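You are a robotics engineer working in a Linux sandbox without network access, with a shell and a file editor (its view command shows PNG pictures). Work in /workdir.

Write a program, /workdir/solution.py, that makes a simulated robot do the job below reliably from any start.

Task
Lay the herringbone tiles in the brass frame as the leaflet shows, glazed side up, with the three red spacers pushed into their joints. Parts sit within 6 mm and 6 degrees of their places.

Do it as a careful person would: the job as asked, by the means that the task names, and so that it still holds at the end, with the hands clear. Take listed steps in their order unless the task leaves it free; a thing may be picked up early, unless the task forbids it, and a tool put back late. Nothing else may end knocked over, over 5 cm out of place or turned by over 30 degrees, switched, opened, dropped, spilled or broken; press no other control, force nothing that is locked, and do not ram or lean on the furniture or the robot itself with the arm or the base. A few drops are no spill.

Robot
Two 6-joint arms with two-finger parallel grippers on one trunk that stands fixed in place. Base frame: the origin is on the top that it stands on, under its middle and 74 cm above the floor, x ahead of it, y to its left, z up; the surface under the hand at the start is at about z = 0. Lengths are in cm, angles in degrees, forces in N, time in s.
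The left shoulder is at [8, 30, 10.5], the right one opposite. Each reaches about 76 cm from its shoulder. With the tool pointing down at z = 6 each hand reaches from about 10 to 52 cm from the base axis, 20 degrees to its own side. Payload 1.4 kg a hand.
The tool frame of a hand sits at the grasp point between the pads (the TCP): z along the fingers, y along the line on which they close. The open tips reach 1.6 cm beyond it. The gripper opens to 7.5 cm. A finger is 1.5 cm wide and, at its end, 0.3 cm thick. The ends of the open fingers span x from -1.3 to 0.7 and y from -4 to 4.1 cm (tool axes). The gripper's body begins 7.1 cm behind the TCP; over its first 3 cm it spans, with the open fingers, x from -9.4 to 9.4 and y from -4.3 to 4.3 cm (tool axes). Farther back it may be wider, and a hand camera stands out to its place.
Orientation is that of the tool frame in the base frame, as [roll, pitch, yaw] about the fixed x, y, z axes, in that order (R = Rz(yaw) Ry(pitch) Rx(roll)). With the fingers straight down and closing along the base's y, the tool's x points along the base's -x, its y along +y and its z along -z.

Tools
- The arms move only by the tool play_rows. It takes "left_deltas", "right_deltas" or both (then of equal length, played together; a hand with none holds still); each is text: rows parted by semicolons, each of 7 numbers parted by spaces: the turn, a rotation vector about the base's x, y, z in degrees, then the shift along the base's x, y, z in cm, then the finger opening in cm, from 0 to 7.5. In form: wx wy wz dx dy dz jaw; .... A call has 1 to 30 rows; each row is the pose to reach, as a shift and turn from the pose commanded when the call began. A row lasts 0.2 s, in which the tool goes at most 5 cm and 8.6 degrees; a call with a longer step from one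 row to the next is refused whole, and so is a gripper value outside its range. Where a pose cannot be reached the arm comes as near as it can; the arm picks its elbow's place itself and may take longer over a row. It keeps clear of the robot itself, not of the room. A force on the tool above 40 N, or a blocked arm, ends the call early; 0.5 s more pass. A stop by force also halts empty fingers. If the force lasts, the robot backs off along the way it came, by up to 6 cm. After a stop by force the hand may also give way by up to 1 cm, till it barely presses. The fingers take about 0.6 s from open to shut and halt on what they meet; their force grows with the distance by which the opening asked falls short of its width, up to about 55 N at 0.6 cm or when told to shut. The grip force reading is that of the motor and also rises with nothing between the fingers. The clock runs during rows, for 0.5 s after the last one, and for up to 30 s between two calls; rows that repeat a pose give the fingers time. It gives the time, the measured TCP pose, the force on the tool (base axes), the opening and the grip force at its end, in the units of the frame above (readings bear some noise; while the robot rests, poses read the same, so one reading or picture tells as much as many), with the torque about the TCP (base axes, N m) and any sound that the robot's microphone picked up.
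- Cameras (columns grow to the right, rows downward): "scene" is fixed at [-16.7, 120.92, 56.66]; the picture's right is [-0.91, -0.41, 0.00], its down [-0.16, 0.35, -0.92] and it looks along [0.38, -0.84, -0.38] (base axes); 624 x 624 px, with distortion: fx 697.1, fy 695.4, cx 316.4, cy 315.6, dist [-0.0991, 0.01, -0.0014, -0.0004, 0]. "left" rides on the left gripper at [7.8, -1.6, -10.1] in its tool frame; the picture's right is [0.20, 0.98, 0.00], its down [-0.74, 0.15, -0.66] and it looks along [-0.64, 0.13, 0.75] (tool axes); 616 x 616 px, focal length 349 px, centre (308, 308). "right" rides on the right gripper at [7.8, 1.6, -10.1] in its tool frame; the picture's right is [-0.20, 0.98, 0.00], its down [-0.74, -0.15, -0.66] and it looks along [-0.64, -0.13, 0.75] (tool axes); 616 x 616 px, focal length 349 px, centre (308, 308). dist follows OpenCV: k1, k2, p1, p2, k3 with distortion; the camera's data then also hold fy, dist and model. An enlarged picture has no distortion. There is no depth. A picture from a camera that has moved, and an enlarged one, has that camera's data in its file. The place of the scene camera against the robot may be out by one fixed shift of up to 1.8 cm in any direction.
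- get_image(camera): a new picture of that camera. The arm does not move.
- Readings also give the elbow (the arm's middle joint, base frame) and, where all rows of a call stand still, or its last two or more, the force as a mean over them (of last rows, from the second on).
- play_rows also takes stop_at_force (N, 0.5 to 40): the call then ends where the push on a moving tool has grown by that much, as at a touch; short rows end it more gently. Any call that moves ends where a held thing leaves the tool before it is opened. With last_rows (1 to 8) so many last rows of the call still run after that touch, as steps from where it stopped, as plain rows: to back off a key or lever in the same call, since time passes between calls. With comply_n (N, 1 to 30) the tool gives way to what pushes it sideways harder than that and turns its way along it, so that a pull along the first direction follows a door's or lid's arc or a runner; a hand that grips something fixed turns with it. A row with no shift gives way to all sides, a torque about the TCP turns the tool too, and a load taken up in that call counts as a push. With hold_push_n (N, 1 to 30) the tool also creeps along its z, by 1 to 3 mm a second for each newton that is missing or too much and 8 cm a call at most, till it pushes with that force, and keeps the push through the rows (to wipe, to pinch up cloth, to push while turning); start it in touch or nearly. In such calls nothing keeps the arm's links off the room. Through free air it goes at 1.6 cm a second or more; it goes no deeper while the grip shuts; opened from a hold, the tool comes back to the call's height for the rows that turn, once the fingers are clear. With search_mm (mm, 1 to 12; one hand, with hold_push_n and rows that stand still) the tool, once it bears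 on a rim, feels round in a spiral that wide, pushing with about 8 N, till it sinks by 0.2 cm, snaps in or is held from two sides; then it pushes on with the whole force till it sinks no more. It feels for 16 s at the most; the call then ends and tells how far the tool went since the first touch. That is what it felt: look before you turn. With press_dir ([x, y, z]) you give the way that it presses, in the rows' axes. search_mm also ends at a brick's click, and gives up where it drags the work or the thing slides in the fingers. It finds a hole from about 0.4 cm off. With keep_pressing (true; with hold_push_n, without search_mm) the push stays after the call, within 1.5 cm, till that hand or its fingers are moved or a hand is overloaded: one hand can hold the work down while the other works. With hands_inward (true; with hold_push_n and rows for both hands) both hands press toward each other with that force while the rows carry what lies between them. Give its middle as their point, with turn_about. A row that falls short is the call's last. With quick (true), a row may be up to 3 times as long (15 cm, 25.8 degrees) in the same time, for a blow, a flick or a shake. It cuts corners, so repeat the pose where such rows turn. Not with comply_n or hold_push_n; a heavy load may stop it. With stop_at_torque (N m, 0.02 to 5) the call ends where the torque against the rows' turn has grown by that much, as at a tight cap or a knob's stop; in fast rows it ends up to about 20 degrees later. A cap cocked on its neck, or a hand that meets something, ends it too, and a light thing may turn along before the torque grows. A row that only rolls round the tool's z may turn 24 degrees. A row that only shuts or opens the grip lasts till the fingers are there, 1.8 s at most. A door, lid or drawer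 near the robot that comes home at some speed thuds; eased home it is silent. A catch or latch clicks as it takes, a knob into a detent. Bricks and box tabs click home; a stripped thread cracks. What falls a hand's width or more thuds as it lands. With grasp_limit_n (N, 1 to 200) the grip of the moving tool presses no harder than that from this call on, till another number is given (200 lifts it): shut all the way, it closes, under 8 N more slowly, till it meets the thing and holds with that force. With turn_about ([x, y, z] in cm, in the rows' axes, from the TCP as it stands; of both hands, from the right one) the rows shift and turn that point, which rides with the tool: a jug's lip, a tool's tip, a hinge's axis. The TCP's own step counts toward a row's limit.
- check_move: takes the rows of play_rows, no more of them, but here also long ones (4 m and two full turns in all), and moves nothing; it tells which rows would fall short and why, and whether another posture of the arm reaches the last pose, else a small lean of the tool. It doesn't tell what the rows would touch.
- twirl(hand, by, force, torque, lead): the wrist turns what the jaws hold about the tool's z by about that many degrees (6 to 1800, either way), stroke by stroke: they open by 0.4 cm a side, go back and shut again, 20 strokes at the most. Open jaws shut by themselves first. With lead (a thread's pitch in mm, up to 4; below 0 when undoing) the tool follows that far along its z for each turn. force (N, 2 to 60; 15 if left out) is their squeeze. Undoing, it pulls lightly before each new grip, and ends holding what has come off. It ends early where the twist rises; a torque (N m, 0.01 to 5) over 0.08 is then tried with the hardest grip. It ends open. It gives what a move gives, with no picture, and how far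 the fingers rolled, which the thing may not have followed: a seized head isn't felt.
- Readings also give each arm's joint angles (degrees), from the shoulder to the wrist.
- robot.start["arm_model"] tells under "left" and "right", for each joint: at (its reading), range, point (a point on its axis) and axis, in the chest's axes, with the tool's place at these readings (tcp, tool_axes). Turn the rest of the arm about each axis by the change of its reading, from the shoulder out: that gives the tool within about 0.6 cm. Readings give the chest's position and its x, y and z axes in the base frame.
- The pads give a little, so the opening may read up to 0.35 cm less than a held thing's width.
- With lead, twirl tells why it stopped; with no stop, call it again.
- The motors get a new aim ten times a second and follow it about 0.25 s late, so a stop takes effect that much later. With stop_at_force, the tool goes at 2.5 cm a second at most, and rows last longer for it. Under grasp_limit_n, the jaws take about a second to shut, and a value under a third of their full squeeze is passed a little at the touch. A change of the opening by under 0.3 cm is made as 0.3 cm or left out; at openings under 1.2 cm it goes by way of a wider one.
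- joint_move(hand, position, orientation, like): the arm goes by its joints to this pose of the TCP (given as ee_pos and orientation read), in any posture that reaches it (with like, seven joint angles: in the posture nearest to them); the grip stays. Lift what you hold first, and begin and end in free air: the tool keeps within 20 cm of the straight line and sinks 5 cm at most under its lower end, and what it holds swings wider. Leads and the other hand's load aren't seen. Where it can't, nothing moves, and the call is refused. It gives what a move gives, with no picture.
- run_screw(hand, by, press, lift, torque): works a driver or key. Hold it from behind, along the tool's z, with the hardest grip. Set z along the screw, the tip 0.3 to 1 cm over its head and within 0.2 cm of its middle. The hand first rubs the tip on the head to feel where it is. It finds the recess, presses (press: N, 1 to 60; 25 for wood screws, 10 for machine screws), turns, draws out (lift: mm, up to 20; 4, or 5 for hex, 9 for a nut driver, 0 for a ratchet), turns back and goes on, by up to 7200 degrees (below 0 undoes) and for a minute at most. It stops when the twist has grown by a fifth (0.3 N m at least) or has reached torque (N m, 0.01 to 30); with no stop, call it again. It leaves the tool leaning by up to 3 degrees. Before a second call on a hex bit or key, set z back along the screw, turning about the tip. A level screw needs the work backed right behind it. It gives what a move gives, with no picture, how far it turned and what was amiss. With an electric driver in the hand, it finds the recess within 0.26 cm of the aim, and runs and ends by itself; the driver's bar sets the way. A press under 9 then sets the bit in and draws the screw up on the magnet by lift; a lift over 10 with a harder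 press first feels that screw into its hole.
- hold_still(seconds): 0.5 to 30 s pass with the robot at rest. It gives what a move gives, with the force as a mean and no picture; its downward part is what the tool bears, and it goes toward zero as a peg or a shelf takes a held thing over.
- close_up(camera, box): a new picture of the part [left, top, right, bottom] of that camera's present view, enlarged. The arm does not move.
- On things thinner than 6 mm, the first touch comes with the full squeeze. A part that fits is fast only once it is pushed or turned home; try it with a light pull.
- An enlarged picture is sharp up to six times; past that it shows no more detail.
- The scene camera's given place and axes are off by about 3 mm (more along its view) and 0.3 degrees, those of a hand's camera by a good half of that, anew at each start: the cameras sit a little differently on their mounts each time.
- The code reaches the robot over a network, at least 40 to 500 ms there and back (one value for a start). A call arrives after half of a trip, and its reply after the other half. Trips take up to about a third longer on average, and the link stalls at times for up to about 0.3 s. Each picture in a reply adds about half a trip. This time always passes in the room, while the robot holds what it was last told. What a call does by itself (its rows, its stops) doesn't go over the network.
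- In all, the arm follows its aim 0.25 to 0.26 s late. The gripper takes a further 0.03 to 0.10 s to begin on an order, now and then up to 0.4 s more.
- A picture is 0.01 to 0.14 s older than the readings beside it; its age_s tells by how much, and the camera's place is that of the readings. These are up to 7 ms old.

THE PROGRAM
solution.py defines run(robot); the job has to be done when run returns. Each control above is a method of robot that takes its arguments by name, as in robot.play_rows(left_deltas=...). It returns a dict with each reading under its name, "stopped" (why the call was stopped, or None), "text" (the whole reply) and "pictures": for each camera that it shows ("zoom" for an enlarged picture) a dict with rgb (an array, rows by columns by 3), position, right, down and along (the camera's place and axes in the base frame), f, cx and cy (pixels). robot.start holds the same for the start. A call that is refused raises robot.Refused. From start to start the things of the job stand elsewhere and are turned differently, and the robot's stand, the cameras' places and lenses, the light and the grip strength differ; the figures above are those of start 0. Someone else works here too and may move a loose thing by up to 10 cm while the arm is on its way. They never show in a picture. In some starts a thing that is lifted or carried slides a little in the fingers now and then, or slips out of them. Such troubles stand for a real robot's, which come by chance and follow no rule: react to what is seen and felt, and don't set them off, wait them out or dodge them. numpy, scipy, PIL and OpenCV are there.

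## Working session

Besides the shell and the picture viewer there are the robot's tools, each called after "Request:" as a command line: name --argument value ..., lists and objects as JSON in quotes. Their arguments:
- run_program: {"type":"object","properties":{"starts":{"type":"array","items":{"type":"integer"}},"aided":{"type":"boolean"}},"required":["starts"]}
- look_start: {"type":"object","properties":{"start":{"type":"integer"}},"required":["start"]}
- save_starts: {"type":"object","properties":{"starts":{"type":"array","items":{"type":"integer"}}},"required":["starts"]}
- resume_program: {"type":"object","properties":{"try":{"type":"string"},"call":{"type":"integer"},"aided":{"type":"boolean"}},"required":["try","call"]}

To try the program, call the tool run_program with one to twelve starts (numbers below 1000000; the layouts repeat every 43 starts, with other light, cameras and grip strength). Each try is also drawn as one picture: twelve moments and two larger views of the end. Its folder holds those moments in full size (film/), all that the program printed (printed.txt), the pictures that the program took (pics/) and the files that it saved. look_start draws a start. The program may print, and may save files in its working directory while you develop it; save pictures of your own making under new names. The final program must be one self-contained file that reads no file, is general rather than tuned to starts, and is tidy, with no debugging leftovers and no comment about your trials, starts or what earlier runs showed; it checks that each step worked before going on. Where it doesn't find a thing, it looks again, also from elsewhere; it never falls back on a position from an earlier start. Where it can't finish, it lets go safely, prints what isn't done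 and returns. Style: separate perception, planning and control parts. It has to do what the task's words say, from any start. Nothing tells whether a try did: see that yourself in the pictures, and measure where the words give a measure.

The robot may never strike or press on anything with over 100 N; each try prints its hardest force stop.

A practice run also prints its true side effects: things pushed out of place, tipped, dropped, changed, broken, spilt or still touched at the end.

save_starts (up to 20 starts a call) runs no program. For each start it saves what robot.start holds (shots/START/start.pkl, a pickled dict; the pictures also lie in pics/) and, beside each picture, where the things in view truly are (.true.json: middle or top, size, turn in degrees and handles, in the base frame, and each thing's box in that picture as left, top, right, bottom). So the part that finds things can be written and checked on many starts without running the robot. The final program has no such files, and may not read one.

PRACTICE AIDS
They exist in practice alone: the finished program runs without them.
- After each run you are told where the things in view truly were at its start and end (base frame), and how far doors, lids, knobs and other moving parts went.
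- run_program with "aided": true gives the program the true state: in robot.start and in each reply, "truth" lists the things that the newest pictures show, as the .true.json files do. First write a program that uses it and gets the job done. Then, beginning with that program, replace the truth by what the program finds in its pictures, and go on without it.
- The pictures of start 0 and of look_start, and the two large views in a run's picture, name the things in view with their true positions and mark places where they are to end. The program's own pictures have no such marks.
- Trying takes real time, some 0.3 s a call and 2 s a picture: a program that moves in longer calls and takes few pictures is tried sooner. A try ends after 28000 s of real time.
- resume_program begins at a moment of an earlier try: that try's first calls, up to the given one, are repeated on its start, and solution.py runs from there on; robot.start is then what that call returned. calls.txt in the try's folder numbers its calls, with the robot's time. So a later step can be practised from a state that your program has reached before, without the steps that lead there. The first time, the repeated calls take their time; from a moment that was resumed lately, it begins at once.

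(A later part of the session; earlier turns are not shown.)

```bash
cd /workdir; cat src/p0_head.py src/p1_geometry.py
```

```text
"""Lays the herringbone panel with a two-armed robot.

Parts: geometry and the robot's model, perception, planning, control, and the job itself.
Lengths are in cm and angles in degrees, in the robot's base frame unless stated otherwise.
"""
import itertools
from collections import namedtuple
from copy import copy
from functools import cached_property, lru_cache

import cv2
import numpy as np
from scipy.ndimage import map_coordinates
from scipy.optimize import least_squares, linprog
from scipy.spatial.transform import Rotation

# ======================================================================================
# The things of the job
# ======================================================================================

TILE_WIDTH, TILE_LENGTH, TILE_THICK, JOINT = 4.8, 9.9, 1.1, 0.3
PITCH = TILE_WIDTH + JOINT
BOARD_HALF, BOARD_TOP = 12.83, 1.3
RIM_INNER, RIM_OUTER, RIM_TOP = 10.35, 10.9, 2.18
LAID_TOP = BOARD_TOP + TILE_THICK
ARROW = np.array([11.6, 0.0, BOARD_TOP])

# The leaflet's pattern in the order of its steps. The frame's x points to the red arrow;
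# rows count from the arrow's side and columns from the left, in cells.
Slot = namedtuple("Slot", "step colour long row column yaw")
SLOTS = [
    Slot(2, "teal", False, 0.5, 0.5, 0), Slot(2, "white", False, 0.5, 2.5, 0),
    Slot(2, "teal", False, 0.5, 3.5, 0), Slot(2, "white", True, 1.0, 1.5, 0),
    Slot(3, "teal", True, 1.5, 3.0, 90), Slot(3, "white", True, 2.0, 0.5, 0),
    Slot(4, "teal", True, 2.5, 2.0, 90), Slot(4, "white", True, 3.0, 3.5, 0),
    Slot(5, "teal", True, 3.5, 1.0, 90), Slot(5, "white", False, 3.5, 2.5, 0),
]
# The joints that take a spacer; yaw is the way in which the stem of its T points.
Junction = namedtuple("Junction", "row column yaw")
JUNCTIONS = [Junction(1, 1, 90), Junction(2, 2, 0), Junction(3, 3, 90)]

# ======================================================================================
# Geometry
# ======================================================================================

UP = np.array([0.0, 0.0, 1.0])
DOWN = np.diag([-1.0, 1.0, -1.0])


def rotation(vector):
    """The rotation matrix of a rotation vector in degrees."""
    return Rotation.from_rotvec(np.radians(vector)).as_matrix()


def rotation_vector(matrix):
    return np.degrees(Rotation.from_matrix(matrix).as_rotvec())


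def about_x(angle):
    return rotation(np.multiply.outer(angle, [1.0, 0.0, 0.0]))


def about_y(angle):
    return rotation(np.multiply.outer(angle, [0.0, 1.0, 0.0]))


def about_z(angle):
    return rotation(np.multiply.outer(angle, UP))


def unit(vector):
    return vector / np.maximum(np.linalg.norm(vector, axis=-1, keepdims=True), 1e-9)


def norm(vector):
    return np.linalg.norm(vector, axis=-1)


def wrap(angle, period=360.0):
    return (angle + period / 2) % period - period / 2


def heading(vector):
    return np.degrees(np.arctan2(vector[..., 1], vector[..., 0]))


def angle_between(a, b):
    return np.degrees(np.arccos(np.clip((unit(a) * unit(b)).sum(-1), -1, 1)))


def grid(*axes):
    """All combinations of the given values, one to a row."""
    return np.stack(np.meshgrid(*axes, indexing="ij"), -1).reshape(-1, len(axes)).astype(float)


class Pose:
    """A rigid placement, or an array of them: position p and rotation R."""

    def __init__(self, p=(0.0, 0.0, 0.0), R=np.eye(3)):
        self.p, self.R = np.array(p, float), np.array(R, float)
        if self.p.shape[:-1] != self.R.shape[:-2]:
            shape = np.broadcast_shapes(self.p.shape[:-1], self.R.shape[:-2])
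            self.p = np.broadcast_to(self.p, shape + (3,))
            self.R = np.broadcast_to(self.R, shape + (3, 3))

    def __matmul__(self, other):
        return Pose(self.p + (self.R @ other.p[..., None])[..., 0], self.R @ other.R)

    def __getitem__(self, index):
        return Pose(self.p[index], self.R[index])

    def __len__(self):
        return len(self.p)

    @staticmethod
    def stack(poses):
        return Pose([pose.p for pose in poses], [pose.R for pose in poses])

    @property
    def inverse(self):
        back = np.swapaxes(self.R, -1, -2)
        return Pose(-(back @ self.p[..., None])[..., 0], back)

    @property
    def yaw(self):
        return heading(self.R[..., :, 0])

    @property
    def tilt(self):
        return np.degrees(np.arccos(np.clip(self.R[..., 2, 2], -1, 1)))

    def apply(self, points):
        """Points of this frame in the outer one; an array of poses gives a set for each."""
        points = np.asarray(points, float)
        if self.p.ndim == 1:
            return points @ self.R.T + self.p
        return points @ np.swapaxes(self.R, -1, -2) + self.p[..., None, :]

    def local(self, points):
        return (np.asarray(points, float) - self.p) @ self.R

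    def shifted(self, shift):
        return Pose(self.p + shift, self.R)

    def raised(self, height):
        return self.shifted(UP * height)

    def nudged(self, step):
        """Shifted by step[:3] and turned about its own origin by step[3:], in the outer axes."""
        return Pose(self.p + step[:3], rotation(step[3:]) @ self.R)

    def step_to(self, other):
        return np.r_[other.p - self.p, rotation_vector(other.R @ self.R.T)]


def flat_pose(x, y, z, yaw):
    return Pose(np.stack(np.broadcast_arrays(x, y, z), -1), about_z(yaw))


def cell_pose(row, column, z, yaw):
    """A place of the pattern, in the frame's axes."""
    return flat_pose((2 - row) * PITCH, (2 - column) * PITCH, z, yaw)


class Box:
    def __init__(self, pose, half):
        self.pose, self.half = pose, np.array(half, float)

    @property
    def corners(self):
        return self.pose.apply(grid([-1, 1], [-1, 1], [-1, 1]) * self.half)

    def distance(self, points):
        """Signed distance of points from the box."""
        over = np.abs(self.pose.local(points)) - self.half
        return norm(np.maximum(over, 0)) + np.minimum(over.max(-1), 0)

    def crossing(self, eye, points):
        """The share of the way from the eye to each point at which the box is met, or infinity."""
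        start = self.pose.local(eye)
        ray = self.pose.local(points) - start
        ray = np.where(np.abs(ray) < 1e-9, 1e-9, ray)
        a, b = (-self.half - start) / ray, (self.half - start) / ray
        enter, leave = np.minimum(a, b).max(-1), np.maximum(a, b).min(-1)
        return np.where((enter < leave) & (leave > 0), enter, np.inf)

    def hides(self, eye, points):
        """Which points lie behind the box as seen from the eye."""
        return self.crossing(eye, points) < 1


def heights(boxes, places):
    """How high the table, with some low boxes on it, is at each place."""
    below, tallest = places * [1, 1, 0], 6.0
    shares = [box.crossing(below + UP * tallest, below) for box in boxes]
    return tallest * (1 - np.min(shares + [np.ones(below.shape[:-1])], 0))


# ======================================================================================
# The robot's model
# ======================================================================================

SIGN = {"left": 1, "right": -1}
JOINT_LOW = np.array([-148.0, -88.0, 24.0, -88.0, 2.0, -118.0])
JOINT_HIGH = np.array([173.0, 118.0, 175.0, 88.0, 178.0, 118.0])
UPPER_ARM, FOREARM, FOREARM_RISE, WRIST_LINK = 26.4, 24.5, 6.0, 7.4
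WRIST_TO_TCP = np.array([4.4, 0.0, 16.625])
TIP = 1.6
WIDE_OPEN = 7.5
# Cross-sections of a finger in the tool's axes: z, least x, greatest x, thickness.
FINGER = np.array([(TIP, -0.45, 0.65, 0.25), (0.0, -1.4, 0.7, 0.55), (-2.0, -3.2, 0.75, 1.25),
                   (-4.0, -7.0, 0.85, 2.15), (-6.6, -9.2, 0.9, 2.25)])


def shoulder(side):
    return np.array([6.0, 30.0 * SIGN[side], 10.5])


def arm_frames(side, q):
    """The frames of turret, upper arm, forearm, wrist link, wrist and tool at joint angles q."""
    s, q = -SIGN[side], np.asarray(q, float)
    turret = Pose(shoulder(side), about_z(s * q[..., 0]))
    upper = turret @ Pose([2.0, 0, 0], about_y(q[..., 1]))
    fore = upper @ Pose([0, 0, UPPER_ARM], about_y(q[..., 2] - 90))
    link = fore @ Pose([FOREARM, 0, FOREARM_RISE], about_y(q[..., 3]))
    wrist = link @ Pose([WRIST_LINK, 0, 0], about_z(s * (90 - q[..., 4])) @ about_x(s * q[..., 5]))
    tool = wrist @ Pose(R=about_y(90.0)) @ Pose(WRIST_TO_TCP)
    return turret, upper, fore, link, wrist, tool


def tool_pose(side, q):
    return arm_frames(side, q)[-1]


def joint_angles(side, pose):
    """The joint angles that give a tool pose; out of reach they lie beyond the joints' ends."""
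    s = -SIGN[side]
    wrist = pose.p - pose.R @ WRIST_TO_TCP - shoulder(side)
    azimuth = heading(wrist)
    axes = about_z(-azimuth) @ pose.R
    y, z = axes[..., 1], axes[..., 2]
    pitch = np.arctan2(z[..., 0], z[..., 2]) % (2 * np.pi) - np.pi / 2
    swing = np.arcsin(np.clip(z[..., 1], -1, 1))
    sin, cos = np.sin(pitch), np.cos(pitch)
    roll = np.arctan2(sin * y[..., 0] + cos * y[..., 2],
                      np.cos(swing) * y[..., 1] - np.sin(swing) * (cos * y[..., 0] - sin * y[..., 2]))
    out = norm(wrist[..., :2]) - 2.0 - WRIST_LINK * cos
    high = wrist[..., 2] + WRIST_LINK * sin
    span, fore = np.hypot(out, high), np.hypot(FOREARM, FOREARM_RISE)
    inner = np.arccos(np.clip((UPPER_ARM ** 2 + fore ** 2 - span ** 2) / (2 * UPPER_ARM * fore), -1, 1))
    lift = np.arccos(np.clip((UPPER_ARM ** 2 + span ** 2 - fore ** 2) / (2 * UPPER_ARM * span), -1, 1))
    q2 = np.degrees(np.arctan2(out, high) - lift)
    q3 = 180 - np.degrees(inner - np.arctan2(FOREARM_RISE, FOREARM))
    return np.stack([s * azimuth, q2, q3, np.degrees(pitch) - q2 - q3 + 90,
                     90 - s * np.degrees(swing), s * np.degrees(roll)], -1)


def joint_margin(q):
    """How far the joints are from their ends; negative where a pose is out of reach."""
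    return np.minimum(q - JOINT_LOW, JOINT_HIGH - q).min(-1)


def hand_turn(yaw, lean=0.0):
    """Fingers down, the camera looking towards yaw; a positive lean points the fingers that way."""
    return about_z(yaw) @ about_y(-np.asarray(lean, float)) @ DOWN


def polar_pose(side, azimuth, radius, z, yaw, lean):
    """A tool pose about the arm's own axis; angles count outwards, the yaw from the azimuth."""
    s = SIGN[side]
    return Pose(shoulder(side) * [1, 1, 0] + about_z(s * azimuth) @ [radius, 0, z],
                hand_turn(s * (azimuth + yaw), lean))


def nominal_mount(side):
    """The hand camera's pose in the tool's axes, as built."""
    s = SIGN[side]
    along, right = unit(np.array([-0.643, 0.133 * s, 0.754])), np.array([0.203 * s, 0.979, 0.0])
    down = unit(np.cross(along, right))
    return Pose([7.8, -1.62 * s, -10.07], np.stack([np.cross(down, along), down, along], 1))


def gripper_hulls(gap):
    """Corner points of convex pieces that make up the gripper, in the tool's axes."""
    hulls = []
    for s in (1, -1):
        rings = [grid([x0, x1], [s * gap / 2, s * (gap / 2 + thick)], [z]) for z, x0, x1, thick in FINGER]
        hulls += [np.vstack(pair) for pair in zip(rings, rings[1:])]
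    return hulls + [grid([-9.4, 1.0], [-3.9, 3.9], [-6.5, -8.3]), grid([-8, -1], [-3.2, 3.2], [-8, -14])]


def arm_balls(side, q):
    """Centres and radii of balls that cover an arm from its turret to the gripper's motor."""
    turret, upper, fore, link, wrist, _ = arm_frames(side, q)
    parts = [(turret, [[0, 0, -6], [1, 0, -1]], 5.0),
             (upper, np.linspace([0, 0, 4], [0, 0, UPPER_ARM], 6), 4.2),
             (fore, np.linspace([4, 0, FOREARM_RISE], [FOREARM, 0, FOREARM_RISE], 6), 3.8),
             (link, [[3.5, 0, 3], [WRIST_LINK, 0, 6]], 4.2),
             (wrist, [[0, 0, 0], [3.5, 0, 0], [7, 0, 0]], 3.5)]
    centres = np.concatenate([frame.apply(points) for frame, points, _ in parts], axis=-2)
    return centres, np.concatenate([np.full(len(points), radius) for _, points, radius in parts])


class Calibration:
    """How an arm's true tool pose follows from the readings of its joints.

    The values are the joints' offsets, the sag of three joints under the hand's weight,
    a misplacement of the hand on the wrist and one of the arm's foot.
    """
    SPREAD = np.r_[1.5, 1.5, 1.5, 3.0, 3.0, 3.5, [1.2] * 3, [0.3] * 3, [0.5] * 3, [0.15] * 3]

    def __init__(self, side, values=None):
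        self.side = side
        self.values = np.zeros(len(self.SPREAD)) if values is None else values

    def bend(self, q):
        upper = np.radians(q[..., 1])
        fore = np.radians(q[..., 1] + q[..., 2] - 90 - 14)
        hand = np.radians(q[..., 1] + q[..., 2] + q[..., 3] - 90)
        lever4 = 14 * np.cos(hand)
        lever3 = lever4 + 25 * np.cos(fore)
        levers = np.stack([lever3 + UPPER_ARM * np.sin(upper), lever3, lever4], -1) / 30
        bend = np.broadcast_to(self.values[:6], q.shape).copy()
        bend[..., 1:4] += self.values[6:9] * levers
        return bend

    def true_pose(self, q):
        pose = tool_pose(self.side, q + self.bend(q)) @ Pose().nudged(self.values[9:15])
        return pose.shifted(self.values[15:])

    def angles_for(self, pose):
        q = joint_angles(self.side, pose.shifted(-self.values[15:]) @ Pose().nudged(self.values[9:15]).inverse)
        return q - self.bend(q - self.bend(q))

    def jacobian(self, q):
        pose = self.true_pose(q)
        return np.stack([pose.step_to(Calibration(self.side, self.values + step).true_pose(q)) / 0.01
                         for step in np.eye(len(self.values)) * 0.01], 1)
```

```bash
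cd /workdir; cat src/p5_world.py src/p6_clearance.py
```

```text
# ======================================================================================
# Perception: the map of the table
# ======================================================================================

View = namedtuple("View", "picture tool camera")
ARROW_CORNERS = grid([10.7, 12.9], [-2.0, 2.0], [BOARD_TOP]) * np.array([[1, 1, 1], [1, 1, 1], [1, 0.15, 1], [1, 0.15, 1]])
TABLE_CELLS = grid(np.arange(-9, 67, 3.0), np.arange(-75, 76, 3.0), [1.0])
TABLE_CELLS = TABLE_CELLS[norm(np.abs(TABLE_CELLS[:, :2]) - shoulder("left")[:2]) < 64]


class World:
    """Everything that the pictures have shown so far."""
    SAME_TILE = 22.0

    def __init__(self):
        self.belief = Belief()
        self.frame = None
        self.fixtures, self.spacers, self.decoys = [], [], []
        self.table = None
        self.surveyed = False
        self.unseen = np.ones(len(TABLE_CELLS), bool)
        self.lost_at = None
        self.failures = []

    @property
    def tiles(self):
        return [body for body in self.belief.bodies if isinstance(body, Tile)]

    @property
    def things(self):
        return self.tiles + self.spacers

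    def obstacles(self, without=()):
        things = [thing for thing in self.belief.bodies + self.spacers if thing not in without]
        return self.fixtures + [box for thing in things for box in thing.boxes()]

    @property
    def floor(self):
        """The low fixed things on which a part may lie."""
        boxes = self.fixtures + (self.frame.boxes() if self.frame else [])
        return [box for box in boxes if box.corners[:, 2].max() < 4]

    @property
    def board(self):
        return self.frame.boxes()[-1:] if self.frame else []

    def ground(self, point):
        """The height of whatever a spacer would stand on at a place."""
        return heights(self.floor + [box for tile in self.tiles for box in tile.boxes()], point)

    def take_off(self, thing):
        if thing in self.spacers:
            self.spacers.remove(thing)
        elif thing in self.tiles:
            self.belief.remove(thing)

    def lose(self, thing, point):
        """Notes that a thing is no longer where it was, but likely near a point."""
        self.take_off(thing)
        self.lost_at = point
        self.unseen |= norm(TABLE_CELLS[:, :2] - point[:2]) < 15

    def put_on(self, thing):
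        """Enters a thing that has been let go at its pose."""
        if isinstance(thing, Spacer):
            self.spacers.append(thing)
            return
        thing.pose = flat_pose(*thing.pose.p[:2], TILE_THICK + heights(self.board, thing.pose.p), thing.pose.yaw)
        thing.settled = False
        self.belief.add(thing, spread(0.5, 5.0))

    def disturb(self, thing):
        """Notes that a thing has been touched."""
        if thing in self.spacers:
            thing.measured = False
        elif thing in self.tiles:
            self.take_off(thing)
            self.put_on(thing)

    def survey(self, pictures):
        """Builds the map from pictures of the whole table; tells whether the frame is in it."""
        self.belief, self.frame, self.fixtures, self.spacers = Belief(), None, [], []
        for picture in pictures:
            self.digest(picture)
        if not self.find_large_things([self.predict(picture) for picture in pictures]):
            return False
        self.belief = Belief(self.belief.calibration)
        self.belief.add(self.frame, spread(2.0, 3.0))
        for picture in pictures + pictures:
            self.digest(picture)
        self.find_large_things([self.predict(picture) for picture in pictures])
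        corners = np.vstack([box.corners for box in self.obstacles(self.spacers)] + [np.zeros((1, 3))])
        self.table = cv2.convexHull(corners[:, :2].astype(np.float32))
        for tile in self.tiles:
            self.belief.loosen(tile, spread(0.1, 1.0))
        self.surveyed = True
        return True

    def find_large_things(self, views):
        if self.frame is None:
            pose, score = find_large_thing(views, FRAME_LOOK, [])
            if score < 0.35:
                return False
            turns = [pose @ Pose(R=about_z(yaw)) for yaw in (0.0, 90.0, -90.0, 180.0)]
            self.frame = Frame(max(turns, key=lambda turned: sum(red_at(view, turned.apply(ARROW)) for view in views)))
        known = self.frame.boxes(margin=0.3) + [box for tile in self.tiles if tile.sightings > 1 for box in tile.boxes()]
        self.fixtures = []
        for look, boxes, least in ((LEAFLET_LOOK, LEAFLET_BOXES, 0.4), (CARTON_LOOK, CARTON_BOXES, 0.4),
                                   (RACK_LOOK, RACK_BOXES, 0.18)):
            pose, score = find_large_thing(views, look, known + self.fixtures,
                                           self.frame.pose.p if look is RACK_LOOK else None)
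            if score > least:
                self.fixtures += [Box(pose @ box.pose, box.half) for box in boxes]
        return True

    def predict(self, picture):
        return view_of(picture, self.belief.calibration[picture.side].true_pose(picture.q))

    def digest(self, picture, held=None):
        """Brings the map up to date with a picture; gives its view and the things seen in it."""
        guess = self.predict(picture)
        carried = held.boxes(guess.tool @ held.pose, 0.15) if held else []
        blockers = self.fixtures + carried
        bodies = self.belief.bodies
        near = [body for body, doubt in zip(bodies, self.belief.doubts(picture.side, picture.q, bodies))
                if (doubt < 1.3 or body is self.frame) and in_sight(guess, body)]
        steps, seen, result = self.fit(guess, [body for body in near if body.settled], {}, blockers)
        view = view_of(picture, guess.tool.nudged(steps.get(None, np.zeros(6))))
        fresh = [tile for tile in near if not tile.settled and self.bring_to_rest(view, tile, seen, blockers)]
        new = self.discover(view, seen + fresh, steps, blockers)
        if fresh + new:
            steps, seen, result = self.fit(guess, seen + fresh + new, steps, blockers)
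        view = view_of(picture, guess.tool.nudged(steps.get(None, np.zeros(6))))
        before = self.frame.pose if self.frame else None
        if result:
            self.belief.absorb(*result)
        for tile in new:
            if tile not in seen:
                self.belief.remove(tile)
        seen = self.merge_twins(seen, [tile for tile in new if tile in seen])
        for body in seen:
            body.sightings, body.misses, body.settled = body.sightings + 1, 0, True
        self.forget_missing(view, [body for body in near if body not in seen], seen, blockers)
        if self.frame:
            self.note_coverage(view, blockers)
            self.drift(self.frame.pose @ before.inverse)
            seen += self.note_spacers(view, held.boxes(view.tool @ held.pose, 0.4) if held else [])
        return view, seen

    def note_coverage(self, view, blockers):
        around = TABLE_CELLS[:, None] + grid([-3.5, 0, 3.5], [-3.5, 0, 3.5], [0])
        pixels, depth = view.camera.project(around)
        shown = (sample(view.picture.clear.astype(np.uint8), pixels, 0) * (depth > 2)).all(1)
        for box in blockers:
            shown &= ~box.hides(view.camera.pose.p, TABLE_CELLS + UP)
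        self.unseen &= ~(shown & plain_view(view.camera, TABLE_CELLS))

    def drift(self, move):
        """Keeps the things outside the filter in their places relative to the frame."""
        for thing in self.fixtures + self.spacers:
            thing.pose = move @ thing.pose

    def fit(self, view, bodies, steps, blockers):
        """Fits bodies to a picture, leaving out those that it doesn't bear out."""
        picture = view.picture
        while bodies:
            link, covariance = self.belief.relate(picture.side, picture.q, bodies)
            start = np.concatenate([steps.get(part, np.zeros(6)) for part in [None] + bodies])
            fit = fit_edges(picture, view.tool, bodies, covariance, start, REACHES, picture.clear, blockers)
            found = dict(zip([None] + bodies, fit.step.reshape(-1, 6)))
            camera = picture.camera(view.tool.nudged(found[None]))
            good = [body for body, support in zip(bodies, fit.support)
                    if body.borne_out(support, picture, camera, body.pose.nudged(found[body]), blockers)]
            if len(good) == len(bodies):
                return found, bodies, (link, covariance, fit.step, fit.covariance)
            bodies = good
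        return {}, [], None

    def bring_to_rest(self, view, tile, seen, blockers):
        """Sets a new or touched tile to the way that it lies in a view; tells whether there is one."""
        twins = [old for old in self.tiles if old not in seen and old.like(tile)
                 and norm((old.pose.p - tile.pose.p)[:2]) < 2]
        supports = [box for other in self.tiles if other not in twins for box in other.boxes()]
        pose = find_rest(view, tile, self.board, supports + self.floor[:-1], blockers,
                         not any(old.slot for old in twins if old is not tile))
        if pose is not None:
            tile.pose = pose
            self.belief.loosen(tile, spread(0.2, 1.0, 0.3, 3.0) * (pose.tilt > 1))
        return pose is not None

    def discover(self, view, seen, steps, blockers):
        """Adds the tiles that seem to lie where the picture has colour that nothing explains."""
        picture, camera, colours = view.picture, view.camera, view.picture.colours
        explained = [box for body in seen if body is not self.frame
                     for box in body.boxes(body.pose.nudged(steps.get(body, np.zeros(6))), 0.1)]
        unknown = covered(view, explained + blockers) | ~picture.clear | grow(colours["red"], 2)
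        board = covered(view, self.frame.boxes(margin=0.2) if self.frame else [])
        masks = {"teal": colours["teal"], "white": np.where(board, colours["bright"], colours["white"])}

        def face_level(pixel):
            return TILE_THICK + heights(self.board, camera.on_level(pixel, LAID_TOP))

        new = []
        for colour, mask in masks.items():
            for tile in find_tiles(camera, colour, mask, unknown, face_level):
                raised = tile.pose.p[2] > TILE_THICK + 0.1
                if not on_table(tile.pose.p) or (raised and not self.surveyed):
                    continue
                if not plain_view(camera, tile.pose.p) and any(
                        old.sightings > 1 and not old.like(tile) and overlap(old, tile) for old in self.tiles):
                    continue
                if raised or wood_around(picture, camera, tile, unknown | board) > (0.3 if self.frame else 0.75):
                    self.belief.add(tile, spread(8.0, 30.0))
                    if not self.surveyed or self.bring_to_rest(view, tile, seen + new, blockers):
                        new.append(tile)
                    else:
                        self.belief.remove(tile)
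        return new

    def merge_twins(self, seen, new):
        """Joins newly found tiles with the known ones that they are."""
        while True:
            pairs = [(self.belief.surprise(old, tile), old, tile) for tile in new for old in self.tiles
                     if old.like(tile) and old not in seen]
            surprise, old, tile = min(pairs, key=lambda pair: pair[0], default=(np.inf, None, None))
            if surprise > self.SAME_TILE:
                return seen
            self.belief.merge(old, tile)
            new.remove(tile)
            seen[seen.index(tile)] = old

    def forget_missing(self, view, unseen, seen, blockers):
        """Drops tiles from the map whose place the pictures show to be bare, or taken by another."""
        others = blockers + [box for body in seen for box in body.boxes()]
        for tile in [body for body in unseen if body is not self.frame and plain_view(view.camera, body.pose.p)]:
            shown, share = colour_share(view.picture, view.camera, tile, tile.pose, tile.colour, others)
            if shown > 0.5 and share < 0.4:
                bare = colour_share(view.picture, view.camera, tile, tile.pose, "wood", others)[1] > 0.5
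                tile.misses += 3 if bare else 1
            if tile.misses >= 3:
                self.lose(tile, tile.pose.p)
        for tile in [tile for tile in self.tiles if tile not in seen]:
            if any(overlap(tile, other) for other in seen if other is not self.frame):
                self.belief.remove(tile)

    def arrow(self, view):
        mask = np.zeros(view.picture.raw.shape[:2], np.uint8)
        fill_hull(mask, view.camera, self.frame.pose.apply(ARROW_CORNERS))
        return grow(mask, 2)

    def note_spacers(self, view, carried):
        """Follows the red blobs that have a spacer's size; gives the spacers that show."""
        picture, camera = view.picture, view.camera
        unknown = ~picture.clear | covered(view, carried) | self.arrow(view)
        seen = []
        for blob in blobs(picture.colours["red"] & ~unknown, 14):
            centre = blob.mean(0)
            middle = camera.on_level(centre, 1.5 + self.ground(camera.on_level(centre, 2.6)))
            distance, depth = norm(middle - camera.pose.p), camera.project(middle)[1]
            area = len(blob) * depth ** 3 / distance / camera.f ** 2
            if not (1.5 < area < 11 and on_table(middle) and camera.elevation(middle) > 13):
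                continue
            if any(box.hides(camera.pose.p, middle) for box in self.fixtures) or any(
                    norm(decoy - middle) < 2.5 for decoy in self.decoys):
                continue
            misses = {spacer: norm(np.cross(spacer.middle - camera.pose.p, camera.rays(centre)))
                      for spacer in self.spacers if spacer not in seen and norm(spacer.middle - middle) < 5}
            spacer = min(misses, key=misses.get, default=None)
            if spacer is None or misses[spacer] > 1.9:
                spacer = Spacer(Pose(middle - Spacer.MIDDLE))
                self.spacers.append(spacer)
            spacer.sighted(middle, min(area, 5.0) ** 2 / distance ** 4)
            seen.append(spacer)
        for spacer in [spacer for spacer in self.spacers if spacer not in seen]:
            if self.shows_empty(view, spacer.middle, unknown):
                self.lose(spacer, spacer.middle)
        return seen

    def shows_empty(self, view, middle, unknown):
        """Whether a place is in plain view with nothing red about it."""
        points = middle + grid(*[[-0.9, 0, 0.9]] * 3)
        pixels, depth = view.camera.project(points)
        return (depth.min() > 2 and depth.max() < 50 and view.camera.elevation(middle) > 20
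                and sample((~unknown).astype(np.uint8), pixels, 0).all()
                and not any(box.hides(view.camera.pose.p, middle + UP * 0.5) for box in self.fixtures)
                and sample(view.picture.colours["red"].astype(np.uint8), pixels, 0).mean() < 0.1)

    def measure_spacer(self, spacer, view):
        """Finds a resting spacer's full pose in an enlarged view; tells whether it is one."""
        sight = SpacerSight(view.picture, view.camera, spacer.middle, ~view.picture.clear | self.arrow(view))
        if not sight.shown:
            return False
        cost, pose = sight.refine(spacer.pose, 10) if spacer.turn_known else (np.inf, None)
        if cost > Spacer.GOOD_FIT:
            cost, pose = sight.search()
        if cost > Spacer.FAIR_FIT or not -0.8 < pose.apply(spacer.hull)[:, 2].min() < 3.2:
            return False
        spacer.pose, spacer.measured, spacer.turn_known = pose, True, len(sight.mark) > 10
        return True


def view_of(picture, tool):
    return View(picture, tool, picture.camera(tool))


def covered(view, boxes):
    """The part of a view that some boxes take up."""
    mask = np.zeros(view.picture.raw.shape[:2], np.uint8)
    for box in boxes:
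        fill_hull(mask, view.camera, box.corners)
    return mask > 0


def red_at(view, point):
    pixels, depth = view.camera.project(point + grid([-0.6, 0, 0.6], [-0.6, 0, 0.6], [0]))
    return (sample(view.picture.colours["red"].astype(np.uint8), pixels, 0) * (depth > 2)).mean()


def on_table(point):
    """Whether a place lies in the work area that the two arms share out."""
    return -12 < point[0] < 75 and abs(point[1]) < 82


def plain_view(camera, point):
    """Whether a place is seen near and steeply enough that glare doesn't change its colour."""
    return (camera.elevation(point) > 27) & (norm(point - camera.pose.p) < 50)


def overlap(tile, other):
    return (other.boxes()[0].distance(tile.pose.apply(tile.face() - UP * TILE_THICK / 2)) < -0.3).any()


def in_sight(view, body):
    pixels, depth = view.camera.project(body.pose.apply(body.edges().points[::4]))
    inside = (depth > 2) & (pixels > 0).all(1) & (pixels < len(view.picture.raw)).all(1)
    return inside.sum() > 3 and view.camera.elevation(body.pose.p) > 14 and norm(body.pose.p - view.camera.pose.p) < 75


def wood_around(picture, camera, tile, unknown):
    """The share of bare table among what shows around a tile."""
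    border = tile.edges()
    pixels = camera.project(tile.pose.apply(border.points + 1.6 * border.outward - UP * TILE_THICK))[0]
    shown = sample((~unknown).astype(np.uint8), pixels, 0) > 0
    return sample(picture.colours["wood"].astype(np.uint8), pixels[shown], 0).mean() if shown.any() else 0.0


def measure_held_tile(picture, tile):
    """Finds how a tile sits between the fingers; its pose is in the tool's axes."""
    covariance = np.diag(np.r_[[1e-3] * 6, 0.6, 0.08, 0.3, 1.5, 6.0, 1.5] ** 2)
    starts = [np.zeros(6)] + [np.array([x, 0, z, 0, pitch, 0]) for x, z, pitch in
                              grid([0, -1, 1], [0, 0.4], [0, -10, 10, -22, 22])[1:]]
    for start in starts:
        fit = fit_edges(picture, Pose(), [tile], covariance, np.r_[np.zeros(6), start], (0.6, 0.3, 0.16, 0.1), True)
        if fit.support[0].share > 0.7 and fit.support[0].sides.min() >= 4:
            tile.pose = tile.pose.nudged(fit.step[6:])
            return True
    return False


def measure_held_spacer(picture, spacer):
    """Finds how a spacer sits between the fingers, from an enlarged picture."""
    sight = SpacerSight(picture, picture.camera(Pose()), spacer.middle, picture.fingers)
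    if not sight.shown:
        return False
    cost, pose = sight.refine(spacer.pose, 10, sure=(0.25, 10.0)) if spacer.turn_known else (np.inf, None)
    if cost > Spacer.GOOD_FIT:
        cost, pose = min((cost, pose), sight.search(), key=lambda rated: rated[0])
    if cost > Spacer.FAIR_FIT:
        return False
    spacer.pose, spacer.measured, spacer.turn_known = pose, True, len(sight.mark) > 10
    return True

# ======================================================================================
# Planning: keeping clear, ways and viewpoints
# ======================================================================================

ROBOT_BOXES = [Box(Pose([-1.0, 0, 20]), (5.8, 5.0, 20))] + [
    Box(Pose(shoulder(side) * [1, 1, 0] + [0, 0, half[2]]), half)
    for side in SIGN for half in ((4.0, 10.3, 0.5), (4.0, 4.0, 4.0))]
LEAST_JOINT_MARGIN = 2.5
HOVER = 4.5


@lru_cache
def gripper_probes(side, gap):
    """Points on the gripper and its camera, in the tool's axes, and the room that each needs."""
    points = []
    for z in (TIP, 1.3, 1.0, 0.6, 0.1, -0.6, -1.4, -2.4, -3.6, -5.0, -6.6):
        low, high, thick = (np.interp(-z, -FINGER[:, 0], FINGER[:, k]) for k in (1, 2, 3))
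        sides = [gap / 2 + thick] + [gap / 2] * (z > -1)
        points.append(grid(np.linspace(low, high, 4 if z > -3 else 6), sides + [-y for y in sides], [z]))
    points.append(grid(np.linspace(-9.4, 1.2, 6), np.linspace(-4.3, 4.3, 5), [-7.1, -10.1]))
    points.append(nominal_mount(side).apply(grid([-2.1, 0, 2.1], [-2.1, 0, 2.1], [0, -2.4])))
    points = np.vstack(points)
    return points, np.interp(-points[:, 2], [-1.0, 0, 3, 7], [0.12, 0.15, 0.4, 0.7])


class Room:
    """The free space for one arm: its calibration and what stands in its way."""

    def __init__(self, side, world, angles, without=()):
        self.side, self.calibration = side, world.belief.calibration[side]
        self.boxes = world.obstacles(without) + ROBOT_BOXES
        other = next(name for name in SIGN if name != side)
        hand = Box(tool_pose(other, angles[other]) @ Pose([0.3, 0, -6.0]), (10.5, 5.0, 8.0))
        self.other_arm = [hand] + [Box(Pose(centre), [0.8 * radius] * 3)
                                   for centre, radius in zip(*arm_balls(other, angles[other]))]

    def margin(self, poses):
        return joint_margin(self.calibration.angles_for(poses))

    def clearance(self, poses, gap, load=None, with_other_arm=False):
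        """The room to spare, at each of an array of tool poses; negative where something touches."""
        probes, needs = gripper_probes(self.side, gap)
        centres, radii = arm_balls(self.side, self.calibration.angles_for(poses))
        hand = poses.apply(probes)
        folded = (norm(hand[:, -80:, None] - centres[:, None, :8]) - radii[:8]).min((1, 2))
        points = np.concatenate([hand, centres[:, 4:]] + ([] if load is None else [poses.apply(load)]), 1)
        needs = np.r_[needs, radii[4:] + 0.5, np.zeros(points.shape[1] - len(needs) - len(radii) + 4)]
        spare = np.minimum((points[..., 2] - needs).min(1), folded + 0.5)
        low, high = (points - needs[:, None]).min(1), (points + needs[:, None]).max(1)
        for box in self.boxes + self.other_arm * with_other_arm:
            corners = box.corners
            near = ((low < corners.max(0) + 3) & (high > corners.min(0) - 3)).all(1)
            if near.any():
                spare[near] = np.minimum(spare[near], (box.distance(points[near]) - needs).min(1))
        return np.minimum(spare, 3.0)

    def column_clearance(self, pose, gap):
        """The room to spare on the way straight down to a pose."""
        return self.clearance(pose.shifted(UP * np.array([[0], [0.7], [1.5], [3], [HOVER]])), gap).min()

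    def route(self, start, goal, gap, load=None):
        """Joint readings along a clear way from a posture to a tool pose, or None."""
        end = self.calibration.angles_for(goal)
        if joint_margin(end) < 0.5:
            return None
        ends = self.clearance(self.calibration.true_pose(np.array([start, end])), gap, load, True)
        wanted, best = min(1.2, ends.min() - 0.15), (-0.3, None)
        for stops in self.detours(start, end):
            if joint_margin(np.array(stops[1:])).min() < 0.5:
                continue
            way = np.vstack([sweep(self.side, a, b) for a, b in zip(stops, stops[1:])])
            spare = self.clearance(self.calibration.true_pose(way), gap, load, True).min()
            if spare >= wanted:
                return way
            best = max(best, (spare, way), key=lambda rated: rated[0])
        return best[1]

    def detours(self, start, end):
        def lifted(q, height):
            return joint_angles(self.side, tool_pose(self.side, q).raised(height))

        def tucked(q, radius=24):
            return np.r_[q[0], joint_angles(self.side, polar_pose(self.side, 0, radius, 16, 0, 10))[1:5], q[5]]

        yield [start, end]
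        for first, last in ((3, 0), (0, 3), (3, 3), (7, 7)):
            yield [start, lifted(start, first), lifted(end, last), end]
        for height, radius in ((0, 24), (3, 24), (3, 32), (3, 17)):
            up, over = lifted(start, height), lifted(end, height)
            yield [start, up, tucked(start, radius), over, end]
            yield [start, up, tucked(end, radius), over, end]
            yield [start, up, tucked(start, radius), tucked(end, radius), over, end]


def sweep(side, start, end):
    """Postures between two, in which the tool's height and reach change evenly."""
    first, last = tool_pose(side, start), tool_pose(side, end)
    count = int(max(np.abs(end - start).max() / 3, norm(last.p - first.p) / 1.5)) + 1
    share = np.linspace(0, 1, count + 1)[1:, None]
    plain = start + share * (end - start)
    turret = about_z(-SIGN[side] * np.r_[start[0], plain[:, 0]])
    a, b = (first.p - shoulder(side)) @ turret[0], (last.p - shoulder(side)) @ turret[-1]
    places = shoulder(side) + (turret[1:] @ (a + share * (b - a))[..., None])[..., 0]
    even = joint_angles(side, Pose(places, tool_pose(side, plain).R))
    return even if joint_margin(even).min() > 0.5 and np.abs(even - plain).max() < 40 else plain


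@lru_cache
def open_view(side):
    """A hand's camera in the tool's axes, and where its picture shows past the open fingers."""
    camera, mask = Camera(nominal_mount(side), 35.0, (31, 31)), np.zeros((62, 62), np.uint8)
    for hull in gripper_hulls(WIDE_OPEN):
        fill_hull(mask, camera, hull)
    mask[[0, 1, -2, -1]], mask[:, [0, 1, -2, -1]] = 1, 1
    return camera, (mask == 0).astype(np.uint8)


def viewpoints(rooms, points, avoid=(), favourite=None):
    """Arms and tool poses, best first, from which points show; avoid lists camera places tried."""
    middle, options = points.mean(0), []
    for side, room in rooms.items():
        ahead, z, yaw, lean = grid([-22, -14, -8, -3, 1, 4, 7], [6.5, 10, 14], np.arange(-105, 106, 35), [0, 15, 30]).T
        turned = heading(middle - shoulder(side)) + yaw
        places = middle + about_z(turned)[:, :, 0] * ahead[:, None] + UP * (z + 0.1 * lean)[:, None]
        poses = Pose(places, hand_turn(turned, lean))
        camera, shown = open_view(side)
        pixels, depth = camera.project(poses.inverse.apply(points))
        eyes = (poses @ camera.pose).p
        cost = (norm(eyes - middle) / 10 + np.maximum(angle_between(eyes - middle, UP) - 30, 0) / 14 + np.abs(yaw) / 200
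                + 4 * (1 - (sample(shown, pixels, 0) * (depth > 3)).mean(1)) + 0.8 * (side != favourite)
                + sum(3 * np.exp(-(angle_between(eyes - middle, eye - middle) / 25) ** 2) for eye in avoid))
        options += [(cost[k], side, poses[k], eyes[k]) for k in np.flatnonzero(room.margin(poses) > 5)]
    for _, side, pose, eye in sorted(options, key=lambda option: option[0]):
        tall = [box for box in rooms[side].boxes if box.corners[:, 2].max() > 6]
        if (not any(box.hides(eye, points).mean() > 0.3 for box in tall)
                and rooms[side].clearance(Pose.stack([pose]), WIDE_OPEN)[0] > 1.5):
            yield side, pose
```

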